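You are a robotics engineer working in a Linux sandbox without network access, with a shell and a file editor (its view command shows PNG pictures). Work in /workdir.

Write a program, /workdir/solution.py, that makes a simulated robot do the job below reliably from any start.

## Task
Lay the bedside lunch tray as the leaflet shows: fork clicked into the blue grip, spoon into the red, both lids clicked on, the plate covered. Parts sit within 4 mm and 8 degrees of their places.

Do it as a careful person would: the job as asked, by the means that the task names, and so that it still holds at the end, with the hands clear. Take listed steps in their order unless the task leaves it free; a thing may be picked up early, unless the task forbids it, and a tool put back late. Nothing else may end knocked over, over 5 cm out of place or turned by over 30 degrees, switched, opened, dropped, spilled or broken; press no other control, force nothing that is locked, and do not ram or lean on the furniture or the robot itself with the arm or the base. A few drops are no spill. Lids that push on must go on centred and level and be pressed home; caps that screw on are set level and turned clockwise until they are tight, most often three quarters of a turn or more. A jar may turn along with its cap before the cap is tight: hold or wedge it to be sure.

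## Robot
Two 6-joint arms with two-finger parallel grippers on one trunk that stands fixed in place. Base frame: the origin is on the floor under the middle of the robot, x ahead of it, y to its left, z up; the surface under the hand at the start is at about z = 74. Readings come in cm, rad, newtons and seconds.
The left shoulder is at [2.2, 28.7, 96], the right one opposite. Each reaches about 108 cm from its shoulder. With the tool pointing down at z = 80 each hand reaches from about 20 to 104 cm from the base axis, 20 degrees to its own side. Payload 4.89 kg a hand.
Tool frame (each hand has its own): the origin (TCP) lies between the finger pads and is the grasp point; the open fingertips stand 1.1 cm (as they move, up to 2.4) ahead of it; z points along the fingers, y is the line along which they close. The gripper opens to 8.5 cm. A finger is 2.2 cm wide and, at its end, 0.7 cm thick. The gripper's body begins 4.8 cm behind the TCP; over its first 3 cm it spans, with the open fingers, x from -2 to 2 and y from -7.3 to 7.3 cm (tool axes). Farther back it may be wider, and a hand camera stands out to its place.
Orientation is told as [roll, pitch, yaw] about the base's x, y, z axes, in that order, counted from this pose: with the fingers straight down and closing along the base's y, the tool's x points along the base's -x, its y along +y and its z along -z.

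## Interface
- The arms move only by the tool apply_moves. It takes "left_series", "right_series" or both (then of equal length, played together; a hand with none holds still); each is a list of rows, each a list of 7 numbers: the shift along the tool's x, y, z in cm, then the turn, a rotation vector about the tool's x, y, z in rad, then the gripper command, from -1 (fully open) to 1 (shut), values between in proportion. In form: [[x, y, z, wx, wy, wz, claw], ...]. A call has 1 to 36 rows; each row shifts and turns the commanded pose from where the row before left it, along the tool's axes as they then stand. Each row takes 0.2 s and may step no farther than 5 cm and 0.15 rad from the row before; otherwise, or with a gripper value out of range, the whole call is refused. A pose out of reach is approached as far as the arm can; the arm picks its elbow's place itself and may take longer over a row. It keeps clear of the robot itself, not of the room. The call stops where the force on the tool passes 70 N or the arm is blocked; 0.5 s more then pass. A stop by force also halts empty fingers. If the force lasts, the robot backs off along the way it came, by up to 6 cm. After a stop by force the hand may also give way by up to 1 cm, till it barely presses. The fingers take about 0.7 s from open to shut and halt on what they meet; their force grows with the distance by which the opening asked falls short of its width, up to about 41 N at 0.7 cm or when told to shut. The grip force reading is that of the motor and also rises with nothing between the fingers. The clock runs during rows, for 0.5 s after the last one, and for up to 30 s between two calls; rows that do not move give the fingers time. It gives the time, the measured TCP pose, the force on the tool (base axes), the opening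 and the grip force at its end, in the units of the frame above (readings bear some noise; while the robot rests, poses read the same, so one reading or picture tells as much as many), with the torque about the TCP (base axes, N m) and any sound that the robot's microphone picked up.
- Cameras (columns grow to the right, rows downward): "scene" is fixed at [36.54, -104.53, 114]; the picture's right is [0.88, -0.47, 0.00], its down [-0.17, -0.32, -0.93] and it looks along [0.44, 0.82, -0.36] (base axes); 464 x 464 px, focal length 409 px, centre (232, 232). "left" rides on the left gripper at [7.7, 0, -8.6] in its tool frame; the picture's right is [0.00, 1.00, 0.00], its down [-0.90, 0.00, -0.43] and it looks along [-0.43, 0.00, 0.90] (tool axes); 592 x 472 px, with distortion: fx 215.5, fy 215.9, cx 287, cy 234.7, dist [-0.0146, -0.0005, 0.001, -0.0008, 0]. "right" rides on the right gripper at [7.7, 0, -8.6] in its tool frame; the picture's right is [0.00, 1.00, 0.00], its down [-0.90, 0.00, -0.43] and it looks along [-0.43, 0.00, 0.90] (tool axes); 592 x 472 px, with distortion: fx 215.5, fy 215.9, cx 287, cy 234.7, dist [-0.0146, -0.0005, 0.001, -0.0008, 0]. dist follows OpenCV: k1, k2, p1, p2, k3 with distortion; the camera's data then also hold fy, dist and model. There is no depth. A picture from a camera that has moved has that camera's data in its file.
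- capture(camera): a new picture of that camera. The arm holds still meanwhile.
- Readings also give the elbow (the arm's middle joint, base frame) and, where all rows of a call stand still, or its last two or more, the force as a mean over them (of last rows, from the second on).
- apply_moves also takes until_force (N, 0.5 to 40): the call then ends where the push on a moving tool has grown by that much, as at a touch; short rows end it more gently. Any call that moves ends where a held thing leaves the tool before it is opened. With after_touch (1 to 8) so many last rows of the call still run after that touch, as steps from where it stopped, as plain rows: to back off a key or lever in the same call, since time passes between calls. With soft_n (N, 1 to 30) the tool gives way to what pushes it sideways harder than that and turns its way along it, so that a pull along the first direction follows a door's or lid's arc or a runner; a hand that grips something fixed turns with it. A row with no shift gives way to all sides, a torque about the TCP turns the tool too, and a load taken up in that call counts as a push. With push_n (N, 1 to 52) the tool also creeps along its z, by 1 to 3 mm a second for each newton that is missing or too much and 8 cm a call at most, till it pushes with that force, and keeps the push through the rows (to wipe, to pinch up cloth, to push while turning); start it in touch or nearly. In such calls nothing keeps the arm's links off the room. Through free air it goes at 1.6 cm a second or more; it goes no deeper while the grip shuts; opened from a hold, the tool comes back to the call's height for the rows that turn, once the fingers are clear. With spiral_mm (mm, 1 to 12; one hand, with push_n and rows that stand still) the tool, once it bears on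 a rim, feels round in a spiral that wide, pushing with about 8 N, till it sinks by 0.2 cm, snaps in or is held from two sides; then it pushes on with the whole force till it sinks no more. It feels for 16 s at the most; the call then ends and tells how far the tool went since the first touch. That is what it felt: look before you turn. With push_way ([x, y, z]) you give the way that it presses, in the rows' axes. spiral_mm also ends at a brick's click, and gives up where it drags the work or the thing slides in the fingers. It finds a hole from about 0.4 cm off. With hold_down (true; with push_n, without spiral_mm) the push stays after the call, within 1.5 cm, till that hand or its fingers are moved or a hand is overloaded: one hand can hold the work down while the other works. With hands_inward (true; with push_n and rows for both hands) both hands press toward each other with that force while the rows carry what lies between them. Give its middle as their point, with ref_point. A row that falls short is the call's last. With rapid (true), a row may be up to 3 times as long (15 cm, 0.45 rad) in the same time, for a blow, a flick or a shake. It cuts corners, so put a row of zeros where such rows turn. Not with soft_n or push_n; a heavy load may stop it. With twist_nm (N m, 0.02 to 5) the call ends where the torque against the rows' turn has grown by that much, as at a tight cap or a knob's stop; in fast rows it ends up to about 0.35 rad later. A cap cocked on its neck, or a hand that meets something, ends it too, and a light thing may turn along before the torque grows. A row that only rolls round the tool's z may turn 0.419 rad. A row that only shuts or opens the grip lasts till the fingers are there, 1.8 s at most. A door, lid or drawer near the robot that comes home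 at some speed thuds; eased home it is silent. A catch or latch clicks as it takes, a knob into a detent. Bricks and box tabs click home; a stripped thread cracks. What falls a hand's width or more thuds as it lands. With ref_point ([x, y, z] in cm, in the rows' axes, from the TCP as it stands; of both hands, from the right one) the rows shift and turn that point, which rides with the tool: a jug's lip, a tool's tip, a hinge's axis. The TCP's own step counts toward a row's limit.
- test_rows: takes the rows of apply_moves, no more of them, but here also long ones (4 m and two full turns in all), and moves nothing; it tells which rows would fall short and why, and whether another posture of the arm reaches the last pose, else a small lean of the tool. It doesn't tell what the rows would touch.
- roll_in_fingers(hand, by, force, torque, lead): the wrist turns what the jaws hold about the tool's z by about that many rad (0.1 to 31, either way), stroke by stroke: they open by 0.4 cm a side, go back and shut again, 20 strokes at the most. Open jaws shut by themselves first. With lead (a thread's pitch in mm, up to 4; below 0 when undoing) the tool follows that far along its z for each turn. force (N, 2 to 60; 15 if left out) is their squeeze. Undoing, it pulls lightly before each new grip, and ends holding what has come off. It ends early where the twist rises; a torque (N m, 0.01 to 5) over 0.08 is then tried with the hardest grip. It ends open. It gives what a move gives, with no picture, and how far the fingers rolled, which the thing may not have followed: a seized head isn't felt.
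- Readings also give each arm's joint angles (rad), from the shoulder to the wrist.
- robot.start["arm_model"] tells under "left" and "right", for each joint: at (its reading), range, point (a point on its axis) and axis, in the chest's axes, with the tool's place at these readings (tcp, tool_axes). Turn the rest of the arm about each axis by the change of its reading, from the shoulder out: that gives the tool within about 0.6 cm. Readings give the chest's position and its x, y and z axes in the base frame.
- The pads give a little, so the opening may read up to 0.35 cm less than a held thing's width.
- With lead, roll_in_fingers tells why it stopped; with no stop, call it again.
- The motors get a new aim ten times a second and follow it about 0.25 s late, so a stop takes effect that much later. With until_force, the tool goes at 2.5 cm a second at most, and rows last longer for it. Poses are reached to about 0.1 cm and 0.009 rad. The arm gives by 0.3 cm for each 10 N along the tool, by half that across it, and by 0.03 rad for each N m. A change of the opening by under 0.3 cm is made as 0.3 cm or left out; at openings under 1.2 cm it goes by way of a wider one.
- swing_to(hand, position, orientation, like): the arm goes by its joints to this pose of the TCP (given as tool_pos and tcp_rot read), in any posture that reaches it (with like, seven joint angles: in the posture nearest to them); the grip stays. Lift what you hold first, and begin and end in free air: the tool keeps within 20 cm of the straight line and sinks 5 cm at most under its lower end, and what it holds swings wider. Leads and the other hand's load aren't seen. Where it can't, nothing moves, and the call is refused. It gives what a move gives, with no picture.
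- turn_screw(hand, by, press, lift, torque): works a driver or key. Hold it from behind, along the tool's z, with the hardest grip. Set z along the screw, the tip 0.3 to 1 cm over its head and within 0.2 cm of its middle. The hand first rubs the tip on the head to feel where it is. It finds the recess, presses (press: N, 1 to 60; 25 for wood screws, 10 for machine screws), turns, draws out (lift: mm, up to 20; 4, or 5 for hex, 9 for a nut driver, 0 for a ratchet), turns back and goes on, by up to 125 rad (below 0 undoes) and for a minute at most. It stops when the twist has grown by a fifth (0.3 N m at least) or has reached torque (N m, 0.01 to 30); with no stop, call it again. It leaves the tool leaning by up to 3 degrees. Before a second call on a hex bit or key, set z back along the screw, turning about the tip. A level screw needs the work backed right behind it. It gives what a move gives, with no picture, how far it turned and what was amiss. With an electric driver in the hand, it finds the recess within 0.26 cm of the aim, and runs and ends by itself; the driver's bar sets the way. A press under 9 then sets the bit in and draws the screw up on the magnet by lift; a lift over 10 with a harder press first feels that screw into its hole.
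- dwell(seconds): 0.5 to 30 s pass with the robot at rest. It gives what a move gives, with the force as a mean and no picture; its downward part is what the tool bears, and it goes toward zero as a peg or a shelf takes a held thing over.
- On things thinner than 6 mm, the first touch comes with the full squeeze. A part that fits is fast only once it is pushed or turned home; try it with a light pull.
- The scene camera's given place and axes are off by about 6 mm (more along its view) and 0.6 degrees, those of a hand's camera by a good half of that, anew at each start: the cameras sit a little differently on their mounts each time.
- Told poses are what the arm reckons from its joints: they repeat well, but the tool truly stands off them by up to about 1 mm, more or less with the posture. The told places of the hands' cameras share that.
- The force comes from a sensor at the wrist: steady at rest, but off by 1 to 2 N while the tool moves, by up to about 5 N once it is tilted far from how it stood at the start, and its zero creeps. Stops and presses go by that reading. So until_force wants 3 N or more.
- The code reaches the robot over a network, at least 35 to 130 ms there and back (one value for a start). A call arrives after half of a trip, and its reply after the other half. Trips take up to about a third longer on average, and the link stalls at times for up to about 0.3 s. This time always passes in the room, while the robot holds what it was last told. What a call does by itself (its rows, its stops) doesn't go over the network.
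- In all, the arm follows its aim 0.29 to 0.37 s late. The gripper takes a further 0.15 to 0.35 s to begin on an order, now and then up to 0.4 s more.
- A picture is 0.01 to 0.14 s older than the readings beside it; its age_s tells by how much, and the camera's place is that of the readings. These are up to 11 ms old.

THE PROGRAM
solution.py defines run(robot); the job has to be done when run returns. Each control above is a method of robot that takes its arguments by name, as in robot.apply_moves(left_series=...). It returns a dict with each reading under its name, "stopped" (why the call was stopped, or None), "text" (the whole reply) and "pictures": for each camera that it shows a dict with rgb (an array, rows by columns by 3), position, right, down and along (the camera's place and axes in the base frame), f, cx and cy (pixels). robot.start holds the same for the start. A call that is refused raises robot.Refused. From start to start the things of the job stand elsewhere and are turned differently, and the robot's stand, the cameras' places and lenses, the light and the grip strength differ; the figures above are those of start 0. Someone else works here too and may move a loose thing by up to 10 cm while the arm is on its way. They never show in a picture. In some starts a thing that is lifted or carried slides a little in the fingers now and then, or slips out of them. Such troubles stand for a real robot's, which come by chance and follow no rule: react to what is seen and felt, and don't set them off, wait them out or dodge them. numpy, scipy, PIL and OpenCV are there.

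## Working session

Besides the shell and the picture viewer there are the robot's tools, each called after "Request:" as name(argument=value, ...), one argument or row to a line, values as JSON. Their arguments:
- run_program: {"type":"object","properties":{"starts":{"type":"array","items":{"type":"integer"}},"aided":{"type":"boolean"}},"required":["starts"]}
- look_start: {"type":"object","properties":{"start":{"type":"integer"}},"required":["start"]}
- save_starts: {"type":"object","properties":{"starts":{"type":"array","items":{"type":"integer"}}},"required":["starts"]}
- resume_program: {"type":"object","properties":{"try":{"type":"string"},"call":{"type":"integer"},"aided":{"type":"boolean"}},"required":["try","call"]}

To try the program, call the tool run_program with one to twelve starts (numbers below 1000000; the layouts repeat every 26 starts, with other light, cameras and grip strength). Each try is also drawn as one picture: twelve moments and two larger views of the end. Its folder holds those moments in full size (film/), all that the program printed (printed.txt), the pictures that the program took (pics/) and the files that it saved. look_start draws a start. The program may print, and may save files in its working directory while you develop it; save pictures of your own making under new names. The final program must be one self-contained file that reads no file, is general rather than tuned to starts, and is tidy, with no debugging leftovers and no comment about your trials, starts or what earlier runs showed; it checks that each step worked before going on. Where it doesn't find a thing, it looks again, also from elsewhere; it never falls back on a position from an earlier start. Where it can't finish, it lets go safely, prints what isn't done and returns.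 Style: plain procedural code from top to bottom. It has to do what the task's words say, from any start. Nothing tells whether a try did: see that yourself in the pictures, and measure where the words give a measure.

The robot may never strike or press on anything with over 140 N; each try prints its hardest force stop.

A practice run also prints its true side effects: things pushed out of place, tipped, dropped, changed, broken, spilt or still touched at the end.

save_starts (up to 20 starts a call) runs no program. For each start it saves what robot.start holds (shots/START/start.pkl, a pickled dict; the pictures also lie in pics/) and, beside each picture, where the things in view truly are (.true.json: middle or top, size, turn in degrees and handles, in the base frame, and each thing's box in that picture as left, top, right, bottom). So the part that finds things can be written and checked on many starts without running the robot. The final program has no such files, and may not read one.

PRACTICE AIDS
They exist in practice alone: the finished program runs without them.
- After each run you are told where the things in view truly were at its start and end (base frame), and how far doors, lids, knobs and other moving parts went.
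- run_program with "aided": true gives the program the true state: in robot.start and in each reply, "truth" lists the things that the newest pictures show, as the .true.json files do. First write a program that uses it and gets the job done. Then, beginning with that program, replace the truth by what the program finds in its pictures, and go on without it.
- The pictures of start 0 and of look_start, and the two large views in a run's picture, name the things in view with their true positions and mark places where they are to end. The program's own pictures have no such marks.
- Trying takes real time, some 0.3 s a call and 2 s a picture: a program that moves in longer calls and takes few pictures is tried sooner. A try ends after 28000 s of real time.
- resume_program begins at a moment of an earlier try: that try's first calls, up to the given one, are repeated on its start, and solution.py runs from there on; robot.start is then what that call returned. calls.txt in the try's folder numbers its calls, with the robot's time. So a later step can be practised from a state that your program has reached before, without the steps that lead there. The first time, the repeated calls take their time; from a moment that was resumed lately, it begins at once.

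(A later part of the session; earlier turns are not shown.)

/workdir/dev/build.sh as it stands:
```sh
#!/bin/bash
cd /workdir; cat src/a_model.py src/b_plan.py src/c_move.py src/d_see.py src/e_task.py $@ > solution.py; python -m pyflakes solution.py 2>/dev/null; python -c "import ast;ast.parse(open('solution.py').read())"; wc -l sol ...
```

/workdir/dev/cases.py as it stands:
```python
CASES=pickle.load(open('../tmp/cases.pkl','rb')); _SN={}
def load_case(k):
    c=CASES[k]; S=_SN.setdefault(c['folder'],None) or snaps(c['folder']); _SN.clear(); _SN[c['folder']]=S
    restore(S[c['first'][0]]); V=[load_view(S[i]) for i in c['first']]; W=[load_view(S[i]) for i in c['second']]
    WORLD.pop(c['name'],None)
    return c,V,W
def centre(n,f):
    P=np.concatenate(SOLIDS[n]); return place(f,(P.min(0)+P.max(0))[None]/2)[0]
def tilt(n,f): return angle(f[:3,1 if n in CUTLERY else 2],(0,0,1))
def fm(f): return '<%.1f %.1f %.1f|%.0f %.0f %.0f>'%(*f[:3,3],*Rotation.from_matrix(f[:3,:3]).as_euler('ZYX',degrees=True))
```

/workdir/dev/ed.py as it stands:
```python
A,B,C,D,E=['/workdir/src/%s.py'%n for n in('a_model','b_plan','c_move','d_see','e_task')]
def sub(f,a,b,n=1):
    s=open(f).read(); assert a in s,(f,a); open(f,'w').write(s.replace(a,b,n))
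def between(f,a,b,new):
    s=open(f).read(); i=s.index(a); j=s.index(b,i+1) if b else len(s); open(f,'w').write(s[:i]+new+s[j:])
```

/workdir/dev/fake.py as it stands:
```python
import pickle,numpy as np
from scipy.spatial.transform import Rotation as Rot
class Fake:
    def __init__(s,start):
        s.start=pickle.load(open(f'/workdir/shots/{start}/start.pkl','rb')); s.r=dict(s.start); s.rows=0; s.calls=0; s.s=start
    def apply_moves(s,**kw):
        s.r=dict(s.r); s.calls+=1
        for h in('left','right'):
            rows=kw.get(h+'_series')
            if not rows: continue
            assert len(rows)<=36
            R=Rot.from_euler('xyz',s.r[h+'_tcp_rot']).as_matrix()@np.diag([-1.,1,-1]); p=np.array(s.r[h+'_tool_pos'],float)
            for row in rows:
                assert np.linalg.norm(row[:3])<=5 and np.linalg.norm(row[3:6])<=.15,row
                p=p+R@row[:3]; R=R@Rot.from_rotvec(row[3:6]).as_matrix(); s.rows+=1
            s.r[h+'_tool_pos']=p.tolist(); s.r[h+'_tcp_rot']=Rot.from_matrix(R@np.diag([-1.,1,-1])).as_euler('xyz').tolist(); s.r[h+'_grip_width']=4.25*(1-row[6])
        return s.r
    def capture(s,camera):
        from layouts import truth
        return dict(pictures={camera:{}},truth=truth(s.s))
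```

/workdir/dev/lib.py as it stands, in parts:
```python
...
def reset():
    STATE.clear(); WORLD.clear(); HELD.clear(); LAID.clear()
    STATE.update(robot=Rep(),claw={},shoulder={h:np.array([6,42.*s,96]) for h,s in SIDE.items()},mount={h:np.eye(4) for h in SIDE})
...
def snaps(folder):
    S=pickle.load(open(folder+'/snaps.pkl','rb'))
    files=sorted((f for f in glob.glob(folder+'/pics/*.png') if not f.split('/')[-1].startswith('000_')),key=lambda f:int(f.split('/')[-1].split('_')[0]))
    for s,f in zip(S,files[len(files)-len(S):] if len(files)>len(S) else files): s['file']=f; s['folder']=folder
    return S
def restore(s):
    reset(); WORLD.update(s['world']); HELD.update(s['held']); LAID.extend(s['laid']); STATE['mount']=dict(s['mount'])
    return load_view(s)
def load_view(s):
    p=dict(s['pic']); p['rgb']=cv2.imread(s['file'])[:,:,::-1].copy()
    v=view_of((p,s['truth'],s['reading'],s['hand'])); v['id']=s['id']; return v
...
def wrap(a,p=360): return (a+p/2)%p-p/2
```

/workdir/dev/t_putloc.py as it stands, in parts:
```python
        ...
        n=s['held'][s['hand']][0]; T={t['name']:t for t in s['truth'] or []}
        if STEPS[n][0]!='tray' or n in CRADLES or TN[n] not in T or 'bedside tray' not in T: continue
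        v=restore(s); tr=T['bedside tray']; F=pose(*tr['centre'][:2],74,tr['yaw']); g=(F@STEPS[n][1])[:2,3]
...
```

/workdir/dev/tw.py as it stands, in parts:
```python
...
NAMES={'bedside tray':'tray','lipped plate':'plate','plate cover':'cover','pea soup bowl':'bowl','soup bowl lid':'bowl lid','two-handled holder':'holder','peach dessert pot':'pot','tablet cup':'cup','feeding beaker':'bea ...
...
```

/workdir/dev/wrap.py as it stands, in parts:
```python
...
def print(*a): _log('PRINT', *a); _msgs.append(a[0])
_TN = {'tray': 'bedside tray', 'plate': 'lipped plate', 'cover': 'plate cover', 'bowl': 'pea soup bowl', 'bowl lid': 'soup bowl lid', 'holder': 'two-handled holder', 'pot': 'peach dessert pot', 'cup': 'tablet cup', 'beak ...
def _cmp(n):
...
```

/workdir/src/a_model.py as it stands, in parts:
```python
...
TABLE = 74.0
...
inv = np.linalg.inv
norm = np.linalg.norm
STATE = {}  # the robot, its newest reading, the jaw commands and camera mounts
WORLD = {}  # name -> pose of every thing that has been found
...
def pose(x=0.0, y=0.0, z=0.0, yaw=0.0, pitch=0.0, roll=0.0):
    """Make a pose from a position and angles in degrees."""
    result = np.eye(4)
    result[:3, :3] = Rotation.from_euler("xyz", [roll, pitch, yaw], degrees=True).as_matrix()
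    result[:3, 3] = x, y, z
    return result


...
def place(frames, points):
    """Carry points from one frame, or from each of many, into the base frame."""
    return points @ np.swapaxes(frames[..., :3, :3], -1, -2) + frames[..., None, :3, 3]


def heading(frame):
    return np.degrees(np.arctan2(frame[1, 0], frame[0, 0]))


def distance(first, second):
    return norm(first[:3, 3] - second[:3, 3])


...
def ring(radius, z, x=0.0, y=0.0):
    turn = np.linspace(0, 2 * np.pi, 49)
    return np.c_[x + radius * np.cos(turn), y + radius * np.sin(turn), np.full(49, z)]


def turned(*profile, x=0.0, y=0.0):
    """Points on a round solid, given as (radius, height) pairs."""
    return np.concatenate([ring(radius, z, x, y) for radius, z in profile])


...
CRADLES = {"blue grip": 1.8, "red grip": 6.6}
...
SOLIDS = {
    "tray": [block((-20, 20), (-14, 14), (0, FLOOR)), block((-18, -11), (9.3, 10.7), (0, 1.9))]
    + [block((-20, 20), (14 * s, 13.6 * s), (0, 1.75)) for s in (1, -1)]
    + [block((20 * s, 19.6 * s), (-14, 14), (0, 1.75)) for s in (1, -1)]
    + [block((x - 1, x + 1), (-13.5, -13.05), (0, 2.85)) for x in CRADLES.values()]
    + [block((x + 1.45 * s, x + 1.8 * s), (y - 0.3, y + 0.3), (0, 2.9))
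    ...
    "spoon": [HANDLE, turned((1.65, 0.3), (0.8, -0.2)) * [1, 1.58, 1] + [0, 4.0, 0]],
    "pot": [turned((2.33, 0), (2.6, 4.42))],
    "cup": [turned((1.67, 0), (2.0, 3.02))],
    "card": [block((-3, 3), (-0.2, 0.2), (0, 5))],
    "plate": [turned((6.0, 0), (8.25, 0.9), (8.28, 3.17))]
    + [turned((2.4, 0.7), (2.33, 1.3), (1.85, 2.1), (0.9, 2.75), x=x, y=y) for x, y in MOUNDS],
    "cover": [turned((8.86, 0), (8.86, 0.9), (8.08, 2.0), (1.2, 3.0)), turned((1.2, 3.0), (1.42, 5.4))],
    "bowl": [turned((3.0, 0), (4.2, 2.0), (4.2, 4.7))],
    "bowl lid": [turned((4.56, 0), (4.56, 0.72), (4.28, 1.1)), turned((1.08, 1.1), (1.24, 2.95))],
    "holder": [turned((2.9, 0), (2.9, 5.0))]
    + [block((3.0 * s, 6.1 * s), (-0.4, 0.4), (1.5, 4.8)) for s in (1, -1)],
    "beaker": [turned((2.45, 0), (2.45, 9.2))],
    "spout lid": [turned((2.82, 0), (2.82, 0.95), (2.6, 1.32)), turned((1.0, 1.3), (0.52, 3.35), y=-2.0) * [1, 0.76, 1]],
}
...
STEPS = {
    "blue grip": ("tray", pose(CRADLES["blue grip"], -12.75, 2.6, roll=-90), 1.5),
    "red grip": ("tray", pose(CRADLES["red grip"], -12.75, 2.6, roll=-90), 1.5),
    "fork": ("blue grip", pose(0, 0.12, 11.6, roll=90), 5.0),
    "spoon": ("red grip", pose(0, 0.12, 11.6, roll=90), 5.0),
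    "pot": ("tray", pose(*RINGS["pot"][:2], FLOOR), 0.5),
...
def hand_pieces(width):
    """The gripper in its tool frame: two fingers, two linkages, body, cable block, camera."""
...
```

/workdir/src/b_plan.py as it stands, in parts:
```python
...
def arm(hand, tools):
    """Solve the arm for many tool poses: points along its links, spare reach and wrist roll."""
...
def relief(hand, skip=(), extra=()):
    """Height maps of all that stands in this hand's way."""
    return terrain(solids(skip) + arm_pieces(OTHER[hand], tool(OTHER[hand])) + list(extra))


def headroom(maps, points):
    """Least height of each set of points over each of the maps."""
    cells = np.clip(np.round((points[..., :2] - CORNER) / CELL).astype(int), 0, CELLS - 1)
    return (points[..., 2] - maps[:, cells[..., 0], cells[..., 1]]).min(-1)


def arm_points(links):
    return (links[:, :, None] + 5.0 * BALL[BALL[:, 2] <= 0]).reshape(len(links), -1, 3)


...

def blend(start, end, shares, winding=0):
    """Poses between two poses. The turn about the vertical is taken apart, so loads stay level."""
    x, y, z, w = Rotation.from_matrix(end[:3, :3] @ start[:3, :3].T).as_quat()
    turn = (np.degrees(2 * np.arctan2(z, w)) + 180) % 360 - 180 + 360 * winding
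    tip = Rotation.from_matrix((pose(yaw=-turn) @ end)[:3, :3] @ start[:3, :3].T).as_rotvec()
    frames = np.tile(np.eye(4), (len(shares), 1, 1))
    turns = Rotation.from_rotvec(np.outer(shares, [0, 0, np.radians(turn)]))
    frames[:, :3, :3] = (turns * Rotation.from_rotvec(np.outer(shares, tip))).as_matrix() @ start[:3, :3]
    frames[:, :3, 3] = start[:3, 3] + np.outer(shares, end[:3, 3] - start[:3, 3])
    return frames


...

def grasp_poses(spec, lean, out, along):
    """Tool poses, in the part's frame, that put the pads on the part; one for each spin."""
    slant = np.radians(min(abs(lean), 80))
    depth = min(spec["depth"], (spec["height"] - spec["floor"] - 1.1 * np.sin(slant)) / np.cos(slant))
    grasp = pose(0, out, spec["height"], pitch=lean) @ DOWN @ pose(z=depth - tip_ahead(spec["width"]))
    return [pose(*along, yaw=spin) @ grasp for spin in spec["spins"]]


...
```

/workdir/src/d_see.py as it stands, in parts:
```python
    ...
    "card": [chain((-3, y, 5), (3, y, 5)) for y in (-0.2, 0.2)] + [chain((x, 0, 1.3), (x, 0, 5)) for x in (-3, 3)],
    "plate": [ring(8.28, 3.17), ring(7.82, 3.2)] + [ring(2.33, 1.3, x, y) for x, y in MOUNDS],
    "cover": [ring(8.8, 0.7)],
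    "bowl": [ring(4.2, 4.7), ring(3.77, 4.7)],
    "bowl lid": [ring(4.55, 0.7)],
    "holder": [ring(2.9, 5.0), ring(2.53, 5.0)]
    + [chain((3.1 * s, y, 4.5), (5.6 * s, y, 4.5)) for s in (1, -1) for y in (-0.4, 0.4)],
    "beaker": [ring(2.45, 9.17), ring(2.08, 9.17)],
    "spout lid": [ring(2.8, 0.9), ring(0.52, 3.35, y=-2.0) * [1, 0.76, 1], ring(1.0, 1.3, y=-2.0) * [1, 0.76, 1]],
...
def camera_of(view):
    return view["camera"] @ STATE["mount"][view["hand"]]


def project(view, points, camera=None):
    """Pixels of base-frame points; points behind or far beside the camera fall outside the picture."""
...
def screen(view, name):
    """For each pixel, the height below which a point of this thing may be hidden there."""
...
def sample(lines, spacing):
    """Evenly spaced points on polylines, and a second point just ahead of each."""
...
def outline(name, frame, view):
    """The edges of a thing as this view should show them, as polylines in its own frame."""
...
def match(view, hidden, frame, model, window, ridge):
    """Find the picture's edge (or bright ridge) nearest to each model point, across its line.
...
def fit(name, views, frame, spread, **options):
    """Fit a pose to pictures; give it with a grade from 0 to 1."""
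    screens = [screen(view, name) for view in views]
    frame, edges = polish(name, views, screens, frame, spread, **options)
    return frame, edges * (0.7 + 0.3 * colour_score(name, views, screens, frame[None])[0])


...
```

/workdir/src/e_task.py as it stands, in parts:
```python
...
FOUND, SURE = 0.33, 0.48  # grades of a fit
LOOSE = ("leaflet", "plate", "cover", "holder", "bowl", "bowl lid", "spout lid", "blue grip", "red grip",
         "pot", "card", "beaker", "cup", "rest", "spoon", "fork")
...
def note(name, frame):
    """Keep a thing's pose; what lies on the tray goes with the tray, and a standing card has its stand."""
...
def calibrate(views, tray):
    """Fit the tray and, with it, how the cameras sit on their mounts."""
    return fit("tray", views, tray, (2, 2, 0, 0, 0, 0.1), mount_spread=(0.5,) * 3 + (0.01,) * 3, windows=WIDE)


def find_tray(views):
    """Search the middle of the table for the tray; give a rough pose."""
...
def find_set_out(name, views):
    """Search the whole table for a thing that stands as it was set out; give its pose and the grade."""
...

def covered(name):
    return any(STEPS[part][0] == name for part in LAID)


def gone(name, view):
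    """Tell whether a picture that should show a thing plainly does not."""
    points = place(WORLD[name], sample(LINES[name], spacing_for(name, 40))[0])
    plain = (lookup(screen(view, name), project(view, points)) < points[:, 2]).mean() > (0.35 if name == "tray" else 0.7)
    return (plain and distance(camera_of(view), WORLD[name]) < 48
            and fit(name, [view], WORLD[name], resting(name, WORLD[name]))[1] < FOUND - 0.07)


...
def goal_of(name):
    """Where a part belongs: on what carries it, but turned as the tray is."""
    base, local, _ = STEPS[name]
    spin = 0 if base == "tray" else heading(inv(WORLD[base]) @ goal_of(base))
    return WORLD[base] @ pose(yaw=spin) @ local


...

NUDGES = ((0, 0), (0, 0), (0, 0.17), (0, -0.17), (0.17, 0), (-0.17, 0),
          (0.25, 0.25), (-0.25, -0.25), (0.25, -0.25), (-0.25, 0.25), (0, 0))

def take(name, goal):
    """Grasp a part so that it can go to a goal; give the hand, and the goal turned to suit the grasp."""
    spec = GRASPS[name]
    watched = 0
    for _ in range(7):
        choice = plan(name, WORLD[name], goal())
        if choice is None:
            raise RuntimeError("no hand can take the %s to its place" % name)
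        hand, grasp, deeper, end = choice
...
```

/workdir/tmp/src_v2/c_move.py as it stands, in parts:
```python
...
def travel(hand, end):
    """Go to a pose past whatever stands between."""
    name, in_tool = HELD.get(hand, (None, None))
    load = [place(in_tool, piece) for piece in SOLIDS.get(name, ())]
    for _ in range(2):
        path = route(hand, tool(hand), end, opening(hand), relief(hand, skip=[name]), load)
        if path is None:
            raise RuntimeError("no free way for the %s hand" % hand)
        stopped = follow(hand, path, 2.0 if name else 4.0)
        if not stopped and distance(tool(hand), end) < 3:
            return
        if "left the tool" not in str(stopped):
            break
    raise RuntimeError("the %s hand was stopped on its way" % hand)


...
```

View /workdir/tmp/a.png

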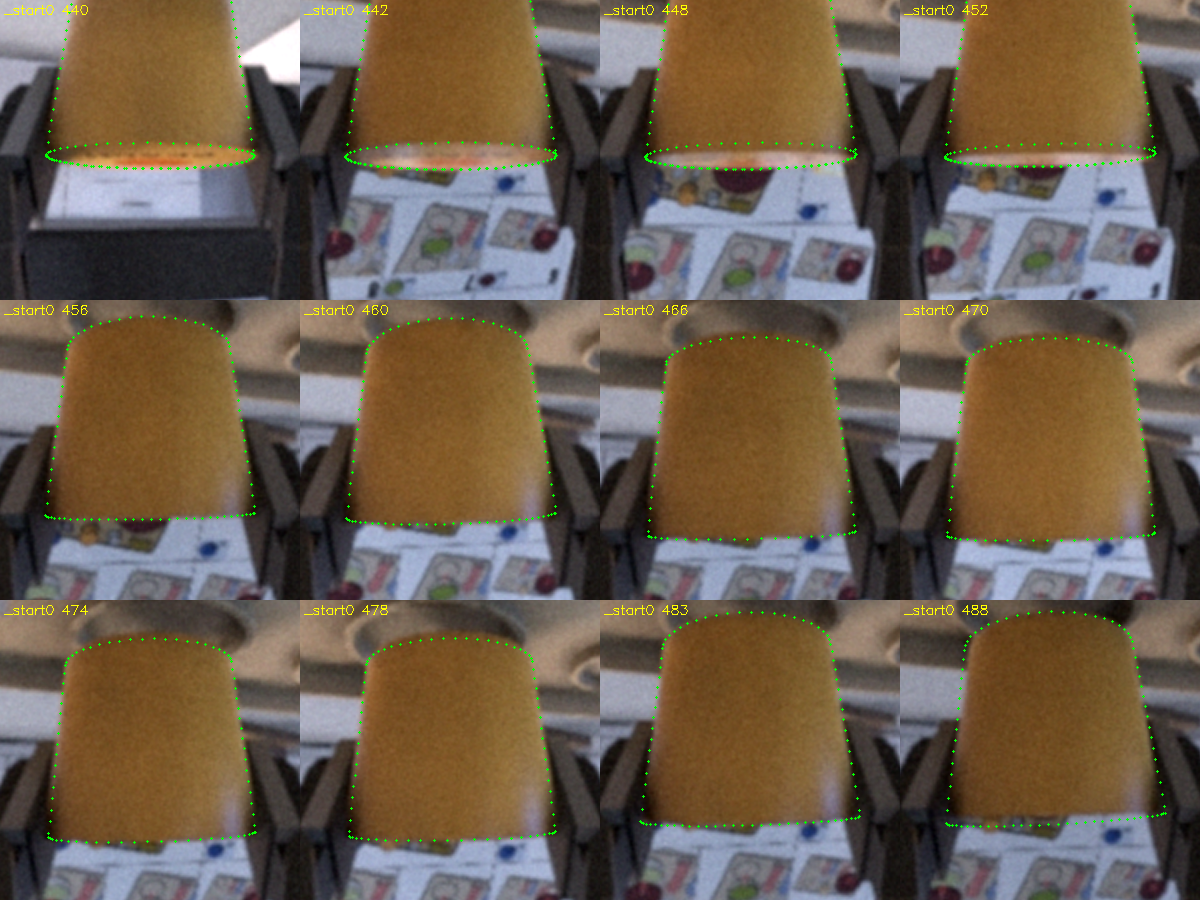

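```bash
cd /workdir/dev; cat ../tmp/cov_card.txt; cat > t_prof.py <<'EOF'
"""mean free-fit error along the line of sight for held parts, and side-edge offsets by height at the true pose"""
from lib import *
TN={v:k for k,v in tw.NAMES.items()}
def centre(n,f):
    P=np.concatenate(SOLIDS[n]); return place(f,(P.min(0)+P.max(0))[None]/2)[0]
names=sys.argv[1:]; R={n:[] for n in names}; Z={n:[] for n in names}
for d in sorted(glob.glob('../runs/02[01]_*')):
    for s in snaps(d):
        if not (s['tag'].startswith('recheck_load') or s['tag'].startswith('take') or s['tag'].startswith('lay')): continue
        n=s['held'][s['hand']][0] if s['held'] else s['tag'].split('/')[0].split(':')[1]; T={t['name']:t for t in s['truth'] or []}
        if n not in names or TN[n] not in T or T[TN[n]]['tilt']>1 or n not in s['world']: continue
        if s['held'] and 'lift' not in s['tag']: continue
        v=restore(s); t=T[TN[n]]; f=pose(yaw=heading(WORLD[n])); f=pose(*(t['centre']-centre(n,f)))@f
        if distance(f,WORLD[n])>1.2: continue
        WORLD[n]=f; hid=screen(v,n); eye=camera_of(v)[:3,3]; sight=centre(n,f)-eye; dist=norm(sight); sight/=dist
        g,gr=fit(n,[v],f,(.6,.6,.6,0,0,0)); R[n].append((bool(s['held']),dist,(g-f)[:3,3]@sight,gr))
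        model=sample(outline(n,f,v),.25); P,found,across,w,off=match(v,hid,f,model,.15,False)
        Pw=place(f,P); out=project(v,place(f,P*[1.01,1.01,1]))-project(v,Pw); k=(out*across).sum(1)/(0.01*norm(P[:,:2],axis=1)+1e-9)
        scale=v['focal'][0]/((Pw-eye)@camera_of(v)[:3,2]); ok=(w>.3)&(np.abs(k)>.85*scale)
        Z[n]+=[(p[2],norm(p[:2]),o/kk,bool(s['held'])) for p,o,kk in zip(P[ok],off[ok],k[ok])]
for n in names:
    r=np.array(R[n]); z=np.array(Z[n]); print(n,len(r),' '.join('%s n%d d%.0f depth err %.2f+-%.2f g%.2f'%(('rest','held')[h],(r[:,0]==h).sum(),r[r[:,0]==h,1].mean(),np.median(r[r[:,0]==h,2]),r[r[:,0]==h,2].std(),r[r[:,0]==h,3].mean()) for h in(0,1) if (r[:,0]==h).any()))
    key=np.c_[np.round(z[:,0]*2)/2,np.round(z[:,1]*4)/4]
    print('    ',' '.join('z%.1f r%.2f %+.2f(%d)'%(z[m,0].mean(),z[m,1].mean(),np.median(z[m,2]),m.sum()) for k in np.unique(key,axis=0) for m in [(key==k).all(1)] if m.sum()>15))
EOF
python t_prof.py pot cup beaker holder bowl 'bowl lid' cover 'spout lid' plate card
```

```text
card ok 20/20 53s
pot 30 rest n24 d18 depth err 0.14+-0.10 g0.76 held n6 d13 depth err 0.51+-0.09 g0.67
     z0.0 r2.33 -0.13(549) z0.5 r2.36 -0.10(108) z1.0 r2.39 -0.10(108) z1.5 r2.42 -0.09(108) z2.0 r2.45 -0.09(94) z2.5 r2.48 -0.08(85) z3.0 r2.51 -0.07(84) z3.5 r2.55 -0.05(84) z4.0 r2.58 -0.03(84) z4.4 r2.60 -0.00(1673)
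cup 34 rest n27 d18 depth err 0.07+-0.09 g0.74 held n7 d13 depth err 0.23+-0.24 g0.59
     z0.0 r1.67 -0.06(450) z0.6 r1.73 -0.05(132) z1.1 r1.78 -0.04(134) z1.5 r1.84 -0.05(114) z2.1 r1.89 -0.05(108) z2.5 r1.95 -0.04(108) z3.0 r1.68 -0.01(745) z3.0 r2.00 +0.01(1357)
beaker 36 rest n29 d19 depth err 0.15+-0.22 g0.67 held n7 d14 depth err 0.29+-0.14 g0.56
     z0.0 r2.45 -0.07(785) z0.5 r2.45 -0.01(120) z1.0 r2.45 -0.01(119) z1.5 r2.45 -0.00(118) z2.0 r2.45 -0.00(120) z2.5 r2.45 -0.01(120) z3.0 r2.45 -0.01(120) z3.5 r2.45 -0.02(121) z4.0 r2.45 -0.01(143) z4.5 r2.45 -0.01(142) z5.0 r2.45 -0.02(144) z5.5 r2.45 -0.02(142) z6.0 r2.45 -0.02(119) z6.6 r2.45 -0.02(113) z7.1 r2.45 -0.04(115) z7.6 r2.45 -0.04(116) z8.1 r2.45 -0.04(116) z8.6 r2.45 -0.04(116) z9.2 r2.08 +0.03(1124) z9.2 r2.45 -0.03(1983)
holder 38 rest n31 d18 depth err 0.15+-0.13 g0.70 held n7 d13 depth err 0.16+-0.05 g0.55
     z0.0 r2.90 -0.07(859) z0.5 r2.90 -0.02(152) z1.0 r2.90 -0.02(152) z1.5 r2.90 -0.02(152) z2.0 r2.90 -0.03(149) z2.5 r2.90 -0.03(133) z3.0 r2.90 -0.04(124) z3.5 r2.90 -0.04(124) z4.0 r2.90 -0.04(124) z4.5 r2.90 -0.03(123) z5.0 r2.53 +0.02(1728) z5.0 r2.90 -0.04(2922)
bowl 41 rest n33 d20 depth err 0.01+-0.04 g0.69 held n8 d14 depth err 0.10+-0.07 g0.52
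     z0.0 r3.01 -0.09(42) z0.4 r3.27 -0.09(16) z2.0 r4.19 -0.03(1484) z2.5 r4.20 -0.03(149) z3.0 r4.20 -0.04(147) z3.5 r4.20 -0.04(148) z4.0 r4.20 -0.03(148) z4.7 r3.76 +0.05(2363) z4.7 r4.19 -0.03(4105)
bowl lid 33 rest n27 d18 depth err 0.27+-0.08 g0.68 held n6 d13 depth err 0.18+-0.07 g0.69
     z0.0 r4.55 -0.07(1322) z0.7 r4.55 -0.06(1614) z1.1 r1.08 -0.00(341) z1.4 r1.11 -0.04(84) z1.7 r1.13 -0.00(35) z2.0 r1.16 -0.03(107) z2.5 r1.20 -0.01(107) z2.9 r1.24 -0.00(386)
cover 29 rest n24 d19 depth err 0.17+-0.08 g0.65 held n5 d14 depth err 0.14+-0.08 g0.57
     z0.0 r8.85 -0.03(581) z0.5 r8.86 -0.03(84) z0.9 r8.85 -0.12(3397) z1.4 r8.48 -0.06(28) z2.0 r8.07 -0.00(107) z1.8 r8.20 -0.04(16) z3.0 r1.20 +0.02(365) z3.5 r1.25 -0.00(114) z4.0 r1.29 +0.01(104) z4.5 r1.34 +0.00(96) z4.8 r1.37 -0.04(26) z5.1 r1.39 -0.02(70) z5.4 r1.42 -0.02(324)
spout lid 51 rest n44 d17 depth err 0.31+-0.10 g0.59 held n7 d12 depth err 0.10+-0.04 g0.58
     z0.0 r2.82 -0.08(1314) z0.5 r2.82 -0.06(178) z1.0 r2.81 -0.02(1836) z1.4 r0.81 -0.09(59) z1.4 r2.09 -0.02(25) z1.3 r2.23 -0.03(268) z1.3 r2.60 +0.02(217) z2.0 r0.91 -0.11(32) z2.0 r2.07 -0.01(39) z2.5 r0.99 -0.09(30) z2.5 r2.01 -0.01(52) z3.0 r1.08 -0.04(26) z3.0 r1.94 -0.01(48) z3.3 r1.14 -0.04(81) z3.3 r1.86 -0.01(46) z3.3 r1.90 -0.04(117)
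plate 46 rest n38 d20 depth err 0.01+-0.06 g0.61 held n8 d15 depth err 0.08+-0.13 g0.42
     z0.7 r1.04 +0.01(193) z0.7 r5.03 +0.08(31) z0.7 r5.27 +0.02(122) z0.7 r5.52 +0.01(271) z0.7 r5.74 -0.03(508) z1.0 r1.05 -0.18(30) z1.0 r1.15 -0.08(20) z1.0 r5.02 -0.10(24) z1.0 r5.23 +0.08(25) z1.0 r5.52 +0.04(64) z1.0 r5.74 +0.00(58) z0.9 r8.24 -0.00(2258) z1.3 r1.09 -0.18(82) z1.3 r1.17 -0.09(56) z1.3 r5.01 -0.04(41) z1.4 r5.27 +0.10(116) z1.4 r5.50 +0.02(224) z1.3 r5.69 +0.03(207) z1.5 r8.26 -0.04(169) z2.0 r1.52 -0.12(21) z2.1 r5.03 -0.03(59) z2.0 r5.23 -0.01(158) z2.0 r8.26 -0.03(168) z2.5 r8.27 -0.02(168) z3.2 r7.81 +0.03(4794) z3.2 r8.27 -0.03(8358)
card 37 rest n29 d18 depth err 0.17+-0.05 g0.76 held n8 d12 depth err 0.10+-0.05 g0.77
     z0.1 r3.01 -0.04(16) z0.5 r3.01 -0.05(99) z1.0 r3.01 +0.01(145) z1.5 r3.01 +0.01(130) z2.0 r3.01 +0.01(116) z2.5 r3.01 +0.01(116) z3.0 r3.01 -0.01(116) z3.5 r3.01 -0.02(116) z4.0 r3.01 -0.01(116) z4.5 r3.01 -0.01(116) z5.0 r3.00 -0.04(145)
```

```bash
cd /workdir/dev; cat > e32.py <<'EOF'
from ed import *
for a,b in [('turned((2.33, 0), (2.6, 4.42))','turned((2.22, 0), (2.54, 4.42))'),('turned((1.67, 0), (2.0, 3.02))','turned((1.62, 0), (1.96, 3.02))'),
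 ('(8.25, 0.9), (8.28, 3.17))','(8.24, 0.9), (8.25, 3.17))'),('turned((8.86, 0), (8.86, 0.9), (8.08','turned((8.83, 0), (8.76, 0.9), (8.08'),
 ('turned((3.0, 0), (4.2, 2.0), (4.2, 4.7))','turned((2.92, 0), (4.17, 2.0), (4.17, 4.7))'),('turned((4.56, 0), (4.56, 0.72)','turned((4.5, 0), (4.5, 0.72)'),
 ('turned((2.9, 0), (2.9, 5.0))','turned((2.8, 0), (2.88, 0.3), (2.86, 5.0))'),('turned((2.45, 0), (2.45, 9.2))','turned((2.36, 0), (2.44, 0.3), (2.42, 9.2))'),
 ('turned((2.82, 0), (2.82, 0.95), (2.6, 1.32)), turned(','turned((2.75, 0), (2.79, 0.95), (2.6, 1.32)),\n                  turned(')]: sub(A,a,b)
for a,b in [('ring(8.28, 3.17), ring(7.82, 3.2)','ring(8.25, 3.17), ring(7.85, 3.2)'),('ring(4.2, 4.7), ring(3.77, 4.7)','ring(4.17, 4.7), ring(3.81, 4.7)'),('ring(4.55, 0.7)','ring(4.5, 0.7)'),
 ('ring(2.9, 5.0), ring(2.53, 5.0)','ring(2.86, 5.0), ring(2.55, 5.0)'),('ring(2.45, 9.17), ring(2.08, 9.17)','ring(2.42, 9.17), ring(2.11, 9.17)')]: sub(D,a,b)
between(E,'def covered(name):','def gone','''def covered(name):
    """Tell whether the part that goes on this one is there."""
    return any(base == name and part in WORLD and distance(WORLD[part], WORLD[name] @ local) < 3
               for part, (base, local, _) in STEPS.items() if base != "tray")


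''')
between(E,'NUDGES = ','def take','''NUDGES = ((0, 0), (0, 0), (0, 0.14), (0, -0.14), (0.2, 0), (-0.2, 0), (0, 0.28), (0, -0.28),
          (0.25, 0.25), (-0.25, -0.25), (0.25, -0.25), (-0.25, 0.25), (0, 0))


''')
EOF
python e32.py; python t_prof.py pot cup beaker holder 'bowl lid' cover 'spout lid' | grep -v '^   '; cat > t_yaw.py <<'EOF'
from lib import *
for d in sorted(glob.glob('../runs/'+sys.argv[1])):
    last=None; out=[]
    for s in snaps(d):
        T={t['name']:t for t in s['truth'] or []}
        if 'two-handled holder' in T and 'bedside tray' in T and norm(np.subtract(T['two-handled holder']['centre'],T['bedside tray']['centre'])[:2])<16:
            y=wrap(T['two-handled holder']['yaw']-T['bedside tray']['yaw'],180)
            if y!=last: out.append('%d %s y%d est%.0f'%(s['id'],s['tag'].split('/')[0][:12]+'/'+s['tag'].split('lay:')[-1].split('/')[0],y,wrap(heading(inv(s['world']['tray'])@s['world']['holder']),180) if 'holder' in s['world'] else 99)); last=y
    print(d[8:],' | '.join(out))
EOF
python t_yaw.py '02[01]_*'
```

```text
pot 30 rest n24 d18 depth err -0.08+-0.08 g0.78 held n6 d13 depth err 0.23+-0.13 g0.73
cup 34 rest n27 d18 depth err -0.06+-0.13 g0.73 held n7 d13 depth err 0.14+-0.20 g0.60
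beaker 36 rest n29 d19 depth err -0.00+-0.23 g0.70 held n7 d14 depth err 0.13+-0.14 g0.60
holder 38 rest n31 d18 depth err -0.04+-0.14 g0.72 held n7 d13 depth err 0.02+-0.06 g0.61
bowl lid 33 rest n27 d18 depth err 0.04+-0.09 g0.69 held n6 d13 depth err 0.04+-0.08 g0.69
cover 29 rest n24 d19 depth err 0.05+-0.06 g0.69 held n5 d14 depth err 0.06+-0.07 g0.65
spout lid 51 rest n44 d17 depth err 0.08+-0.08 g0.59 held n7 d12 depth err -0.05+-0.04 g0.57
020_start0 390 put:holder/holder y0 est-0 | 394 put:holder/holder y1 est0 | 399 check_place:/holder y4 est0 | 427 put:beaker/beaker y3 est3 | 432 check_place:/beaker y4 est3
020_start1 459 put:holder/holder y-1 est-0 | 466 put:holder/holder y0 est0 | 471 check_place:/holder y-1 est0
020_start4 697 put:holder/holder y0 est-0 | 702 put:holder/holder y-1 est-0 | 704 put:holder/holder y0 est0 | 807 check_place:/beaker y-1 est1
021_start0 995 recheck_load/holder y-1 est-0 | 1004 lay:holder/holder y0 est0
021_start10 1092 recheck_load/holder y1 est0
021_start2 2304 recheck_load/holder y-1 est0 | 2513 recheck_load/beaker y-2 est0 | 2517 recheck_load/beaker y-1 est0 | 2521 recheck_load/beaker y-4 est0 | 2527 recheck_load/beaker y-5 est0 | 2533 recheck_load/beaker y-6 est0 | 2543 recheck_load/beaker y-7 est0 | 2548 recheck_load/beaker y-9 est0 | 2562 lay:beaker/beaker y-8 est0
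021_start3 1032 recheck_load/holder y1 est0
021_start5 747 recheck_load/holder y0 est0
021_start6 810 recheck_load/holder y0 est-0
```

```bash
cd /workdir/dev; cat > e33.py <<'EOF'
from ed import *
sub(A,'turned((2.22, 0), (2.54, 4.42))','turned((2.2, 0), (2.51, 4.42))')
between(B,'def blend(','def grasp_poses','''def blend(start, end, shares, winding, delay):
    """Poses between two poses. They turn about the vertical all the way, but tip only after the delay."""
    x, y, z, w = Rotation.from_matrix(end[:3, :3] @ start[:3, :3].T).as_quat()
    turn = (np.degrees(2 * np.arctan2(z, w)) + 180) % 360 - 180 + 360 * winding
    tip = Rotation.from_matrix((pose(yaw=-turn) @ end)[:3, :3] @ start[:3, :3].T).as_rotvec()
    tips = Rotation.from_rotvec(np.outer(np.maximum(shares - delay, 0) / (1 - delay), tip))
    turns = Rotation.from_rotvec(np.outer(shares, [0, 0, np.radians(turn)]))
    frames = np.tile(np.eye(4), (len(shares), 1, 1))
    frames[:, :3, :3] = (turns * tips).as_matrix() @ start[:3, :3]
    frames[:, :3, 3] = start[:3, 3] + np.outer(shares, end[:3, 3] - start[:3, 3])
    return frames


def courses(hand, start, end, delay):
    """Straight and bowed ways between two poses, the straight one first; heights are left for later."""
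    shares = np.linspace(0, 1, 51)
    across = np.cross((end - start)[:3, 3], [0, 0, 1]) + 1e-6
    home = (STATE["shoulder"][hand] - (start + end)[:3, 3] / 2) * [1, 1, 0]
    bows = [size * home / norm(home) for size in (0, 6, 14, 24)]
    bows += [size * across / norm(across) * [1, 1, 0] for size in (4, -4, 9, -9, 15, -15, 22, -22)]
    for winding in (0, 1, -1):
        straight = blend(start, end, shares, winding, delay)
        for shape in (shares, shares ** 2, 1 - (1 - shares) ** 2):
            for bow in bows:
                frames = straight.copy()
                frames[:, :3, 3] += np.outer(np.sin(np.pi * shape), bow)
                yield frames


def route(hand, start, end, width, maps, load=(), delay=0.0):
    """Poses that lead from start to end clear of everything; None if there is no way.

    An empty hand goes high. A load is kept over the table, and goes round things rather than over them.
    """
    cloud = np.concatenate(hand_pieces(width) + list(load))
    ends = np.array([start, end])
    least_spare = min(0.2, arm(hand, ends)[1].min() - 0.1)
    best_path, best_cost = None, np.inf
    for frames in courses(hand, start, end, delay):
        links, _, roll = arm(hand, frames)
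        if np.abs(np.diff(roll)).max() > 90:
            continue
        swing = np.arccos(np.clip((frames[1:, :3, :3] * frames[:-1, :3, :3]).sum((1, 2)) / 2 - 0.5, -1, 1))
        steps = np.r_[0, norm(np.diff(frames[:, :2, 3], axis=0), axis=1) + 5 * swing]
        gone = np.cumsum(steps)
        points = np.concatenate([place(frames, cloud), arm_points(links)], 1)
        needed = maximum_filter1d(frames[:, 2, 3] + 2.2 - headroom(maps[-2:-1], points)[0], 3)
        needed[[0, -1]] = np.maximum(needed[[0, -1]], ends[:, 2, 3])
        if not load:
            cruise = np.minimum(TABLE + 16, np.minimum(start[2, 3] + gone, end[2, 3] + gone[-1] - gone))
            needed = np.max([needed, cruise, frames[:, 2, 3]], 0)
        frames[:, 2, 3] = (needed - 0.8 * np.abs(gone - gone[:, None])).max(1)
        path = np.concatenate([start[None], frames, end[None]])
        cost = gone[-1] + np.abs(np.diff(path[:, 2, 3])).sum()
        if load:
            fall = place(frames, np.concatenate(load))[..., 2].min(1) - TABLE
            inside = np.r_[ends[:, :2, 3], WORLD["tray"][:2, 3] + [(-8, -45), (25, 45)]]
            astray = norm(frames[:, :2, 3] - np.clip(frames[:, :2, 3], inside.min(0), inside.max(0)), axis=1)
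            cost += steps @ ((fall / 3) ** 2 + 4 * astray)
        if cost < best_cost and arm(hand, frames)[1].min() > least_spare:
            best_path, best_cost = path, cost
            if not load and needed.max() < max(TABLE + 24, ends[:, 2, 3].max() + 1):
                break
    if best_path is None and delay:
        return route(hand, start, end, width, maps, load)
    return best_path


''')
sub(C,'''    """Go to a pose past whatever stands between."""''','''    """Go to a pose past whatever stands between. A grip, which could roll away, stays upright till near the end."""''')
sub(C,'relief(hand, skip=[name]), load)','relief(hand, skip=[name]), load, 0.65 * (name in CRADLES))')
sub(E,'''    """Where a part belongs: on what carries it, but turned as the tray is."""
    base, local, _ = STEPS[name]
    spin = 0 if base == "tray" else heading(inv(WORLD[base]) @ goal_of(base))
    return WORLD[base] @ pose(yaw=spin) @ local
''','''    """Where a part belongs: on what carries it, but turned as the tray is. The loose cover splits the difference."""
    base, local, _ = STEPS[name]
    if base == "tray":
        return WORLD[base] @ local
    error = inv(WORLD[base]) @ goal_of(base)
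    return WORLD[base] @ pose(*error[:2, 3] / 2 * (name == "cover"), yaw=heading(error)) @ local
''')
EOF
python e33.py; cat > t_surv.py <<'EOF'
from lib import *
TN={v:k for k,v in tw.NAMES.items()}; TN.update({'blue grip':'weighted grip','red grip':'weighted grip'})
def centre(n,f):
    P=np.concatenate(SOLIDS[n]); return place(f,(P.min(0)+P.max(0))[None]/2)[0]
for d in sorted(sum((glob.glob('../runs/'+a) for a in sys.argv[1:]),[])):
    S=snaps(d)[:8]; reset(); V=[load_view(s) for s in S]; T=[t for s in S for t in s['truth'] or []]; t0=time.time()
    tray,g=calibrate(V,find_tray(V)); note('tray',tray); out=['tray %.2f'%g]
    for n in LOOSE:
        f,g=find_set_out(n,V); c=[t['centre'] for t in T if t['name']==TN.get(n)]
        e=min(norm((centre(n,f)-x)[:2]) for x in c) if c else -1
        out.append('%s %.2f%s'%(n,g,' e%.1f!!'%e if e>.6 else ''))
        if g>FOUND: note(n,f)
    print(d[8:],', '.join(out),'%.0fs'%(time.time()-t0),flush=True)
EOF
(python t_surv.py '021_start[023]' '020_start[01]' > ../tmp/s1.txt 2>&1 &); python t_surv.py '021_start[56]' 021_start10 020_start4; sleep 20; cat ../tmp/s1.txt
```

```text
020_start4 tray 0.79, leaflet 0.58 e2.3!!, plate 0.71, cover 0.74, holder 0.67, bowl 0.71, bowl lid 0.76, spout lid 0.69, blue grip 0.78, red grip 0.84, pot 0.79, card 0.66, beaker 0.66, cup 0.70, rest 0.76, spoon 0.72, fork 0.66 63s
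021_start10 tray 0.83, leaflet 0.58, plate 0.74, cover 0.78, holder 0.73, bowl 0.74, bowl lid 0.81, spout lid 0.74, blue grip 0.89, red grip 0.84, pot 0.81, card 0.69, beaker 0.75, cup 0.80, rest 0.77 e0.7!!, spoon 0.80, fork 0.74 56s
021_start5 tray 0.79, leaflet 0.57 e2.3!!, plate 0.70, cover 0.77, holder 0.68, bowl 0.67, bowl lid 0.79, spout lid 0.75, blue grip 0.81, red grip 0.83, pot 0.78, card 0.69, beaker 0.62, cup 0.79, rest 0.70 e0.8!!, spoon 0.71, fork 0.69 54s
021_start6 tray 0.69, leaflet 0.57 e2.0!!, plate 0.73, cover 0.76, holder 0.50 e0.7!!, bowl 0.66, bowl lid 0.54 e0.7!!, spout lid 0.51, blue grip 0.80, red grip 0.81, pot 0.76, card 0.66, beaker 0.53 e0.7!!, cup 0.70, rest 0.59 e1.3!!, spoon 0.58 e1.0!!, fork 0.52 e0.9!! 53s
020_start0 tray 0.72, leaflet 0.47 e2.4!!, plate 0.71, cover 0.72, holder 0.61, bowl 0.53, bowl lid 0.72, spout lid 0.64, blue grip 0.80, red grip 0.79, pot 0.75, card 0.65, beaker 0.50, cup 0.66, rest 0.72, spoon 0.63, fork 0.55 67s
020_start1 tray 0.79, leaflet 0.63 e2.3!!, plate 0.71, cover 0.77, holder 0.70, bowl 0.74, bowl lid 0.78, spout lid 0.70, blue grip 0.81, red grip 0.79, pot 0.82, card 0.74, beaker 0.77, cup 0.75, rest 0.73 e0.6!!, spoon 0.73, fork 0.70 52s
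021_start0 tray 0.72, leaflet 0.42 e1.8!!, plate 0.71, cover 0.71, holder 0.60, bowl 0.53, bowl lid 0.71, spout lid 0.61, blue grip 0.80, red grip 0.78, pot 0.71, card 0.65, beaker 0.49, cup 0.66, rest 0.72, spoon 0.64, fork 0.54 61s
021_start2 tray 0.74, leaflet 0.54 e2.2!!, plate 0.66, cover 0.67, holder 0.61, bowl 0.68, bowl lid 0.57, spout lid 0.67, blue grip 0.81, red grip 0.79, pot 0.75, card 0.71, beaker 0.67, cup 0.69, rest 0.71 e0.9!!, spoon 0.67, fork 0.61 64s
```

```bash
cd /workdir/dev; cat ../tmp/s1.txt | tail -1; (timeout 560 python t_dry.py 6 7 8 9 10 11 14 > ../tmp/d1.txt 2>&1 &); timeout 560 python t_dry.py 0 1 2 3 4 5 13; sleep 15; cat ../tmp/d1.txt
```

```text
021_start3 tray 0.80, leaflet 0.63, plate 0.68, cover 0.78, holder 0.66, bowl 0.59, bowl lid 0.81, spout lid 0.60, blue grip 0.86, red grip 0.82, pot 0.73, card 0.66, beaker 0.67, cup 0.72, rest 0.75, spoon 0.74, fork 0.71 54s
0 blg r57/3.7/6 reg r56/5.1/7 fo r50/5.2/6 sp r45/4.8/6 po r46/5.1/7 cu l22/3.9/4 ca l18/3.7/4 pl r21/3.8/4 co l42/4.4/6 bo r36/3.8/5 bol r61/4.4/8 ho r17/3.6/4 be r39/4.1/8 spl r25/8.7/13 [] set() 230 1677 19
1 blg l75/3.0/6 reg l64/4.3/7 fo r53/5.7/8 sp r46/5.6/7 po r19/3.3/5 cu r33/3.9/7 ca l20/3.8/4 pl l24/3.7/4 co l56/3.9/6 bo r36/3.6/4 bol r66/4.6/8 ho r19/3.5/4 be r25/5.4/8 spl r49/5.6/13 [] set() 232 1675 20
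2 blg l62/3.1/6 reg l52/3.1/6 fo r50/4.8/6 sp r54/5.2/7 po r49/3.8/5 cu r32/3.6/4 ca l47/3.7/4 pl l43/4.6/6 co l52/5.2/6 bo r37/4.2/6 bol r59/6.2/8 ho r50/6.6/8 be r57/6.3/8 spl r45/8.7/13 [] set() 235 1911 20
3 blg l64/4.0/6 reg l73/3.9/7 reg l5/5.2/6 fo r37/4.3/6 sp r33/4.2/6 po r19/3.5/5 cu r18/3.1/4 ca r21/3.5/4 pl l32/2.9/4 co l40/4.6/6 bo r49/3.2/4 bol r39/5.0/8 ho r36/3.3/4 be r44/4.0/8 spl r26/8.3/13 [] set() 246 1821 21
4 blg r32/3.9/6 reg l65/4.9/6 fo r50/4.7/6 sp r44/4.3/6 po r16/3.6/5 cu r28/2.9/4 ca l13/4.0/4 pl l16/3.5/4 co l37/4.8/6 bo r29/3.1/4 bol r50/4.1/8 ho r42/3.5/5 be r34/4.5/8 spl r37/6.5/13 [] set() 233 1672 20
5 blg r59/4.2/6 reg r62/4.8/7 fo r52/5.2/7 sp r49/4.6/6 po r13/3.8/5 cu l22/3.8/4 ca l15/4.0/4 pl l25/3.6/4 co l40/4.4/6 bo r29/3.7/4 bol r40/4.8/8 ho r20/3.5/4 be r36/4.3/8 spl r31/7.6/13 [] set() 231 1640 19
13 blg l64/4.0/6 reg r67/3.5/7 fo r50/4.4/6 sp r44/3.9/6 po r15/3.6/5 cu r26/2.9/4 ca l17/3.8/4 pl r22/3.7/4 co l40/4.6/6 bo r31/3.1/4 bol r48/4.1/8 ho r36/2.9/4 be r37/4.3/8 spl r30/7.9/13 [] set() 233 1648 21
6 blg l58/4.5/6 reg l63/5.0/6 fo r49/5.5/7 sp r46/5.3/7 po r15/3.6/5 cu r24/3.1/4 ca l20/3.5/4 pl l22/3.6/4 co l39/4.7/6 bo r35/3.6/4 bol r42/4.7/8 ho r20/3.4/4 be r36/4.3/8 spl r30/7.6/13 [] set() 232 1684 19
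7 blg r61/3.1/6 reg r64/3.6/7 fo r51/5.2/7 sp r49/5.3/6 po r28/4.0/5 cu r15/3.4/4 ca r11/4.1/4 pl r26/3.0/4 co l42/4.4/6 bo r42/3.3/4 bol r53/4.3/8 ho r19/3.6/4 be r38/4.2/8 spl r26/8.5/13 [] set() 230 1628 20
8 blg r52/4.7/6 reg r64/3.6/7 fo r46/5.1/6 sp r41/4.6/6 po r18/3.5/5 cu r16/3.2/4 ca l12/4.0/4 pl r24/3.7/4 co l42/4.4/6 bo r39/3.5/4 bol r53/4.3/8 ho r23/3.3/4 be r37/4.5/8 spl r23/9.5/13 [] set() 230 1641 20
9 blg l60/4.5/6 reg l65/3.9/7 fo r47/5.0/6 sp r41/4.2/6 po r31/3.5/5 cu r43/4.7/6 ca l17/4.0/4 pl l40/3.5/4 co l41/4.5/6 bo r27/3.2/4 bol r33/4.8/8 ho r40/2.8/4 be r28/4.9/8 spl r50/6.0/13 [] set() 231 1675 21
10 blg l62/5.0/6 reg r56/5.0/7 fo r49/5.3/7 sp r42/4.6/6 po r55/3.9/5 cu r20/3.1/4 ca l13/4.0/4 pl l22/3.7/4 co l40/4.6/6 bo r40/3.1/4 bol r42/4.7/8 ho r24/3.2/4 be r43/4.0/8 spl r35/6.7/13 [] set() 232 1652 19
11 blg l57/3.2/6 reg l68/4.7/6 fo r49/5.4/7 sp r49/4.8/7 po r28/3.5/5 cu r24/4.0/6 ca l13/4.1/4 pl l39/3.0/4 co l38/4.7/6 bo r35/3.4/4 bol r52/4.3/8 ho r21/3.4/4 be r36/4.3/8 spl r38/6.5/13 [] set() 232 1697 20
14 blg l54/3.2/6 reg l60/3.0/6 fo r50/4.5/6 sp r54/4.9/6 po l38/3.9/5 cu r37/3.4/4 ca l43/3.7/4 pl l46/4.9/6 co l56/5.0/6 bo r61/5.0/6 bol r73/6.0/8 ho r64/5.1/10 be r68/5.8/8 spl r45/8.9/13 [] set() 236 1901 22
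```

```bash
cd /workdir/dev; cp -r ../src ../tmp/src_v3; ./build.sh dev/wrap.py; (nohup python t_cover.py 20 'blue grip' 'red grip' spoon beaker plate cover bowl holder 'bowl lid' 'spout lid' > ../tmp/cov.txt 2>&1 &)
```

```text
1552 solution.py
```

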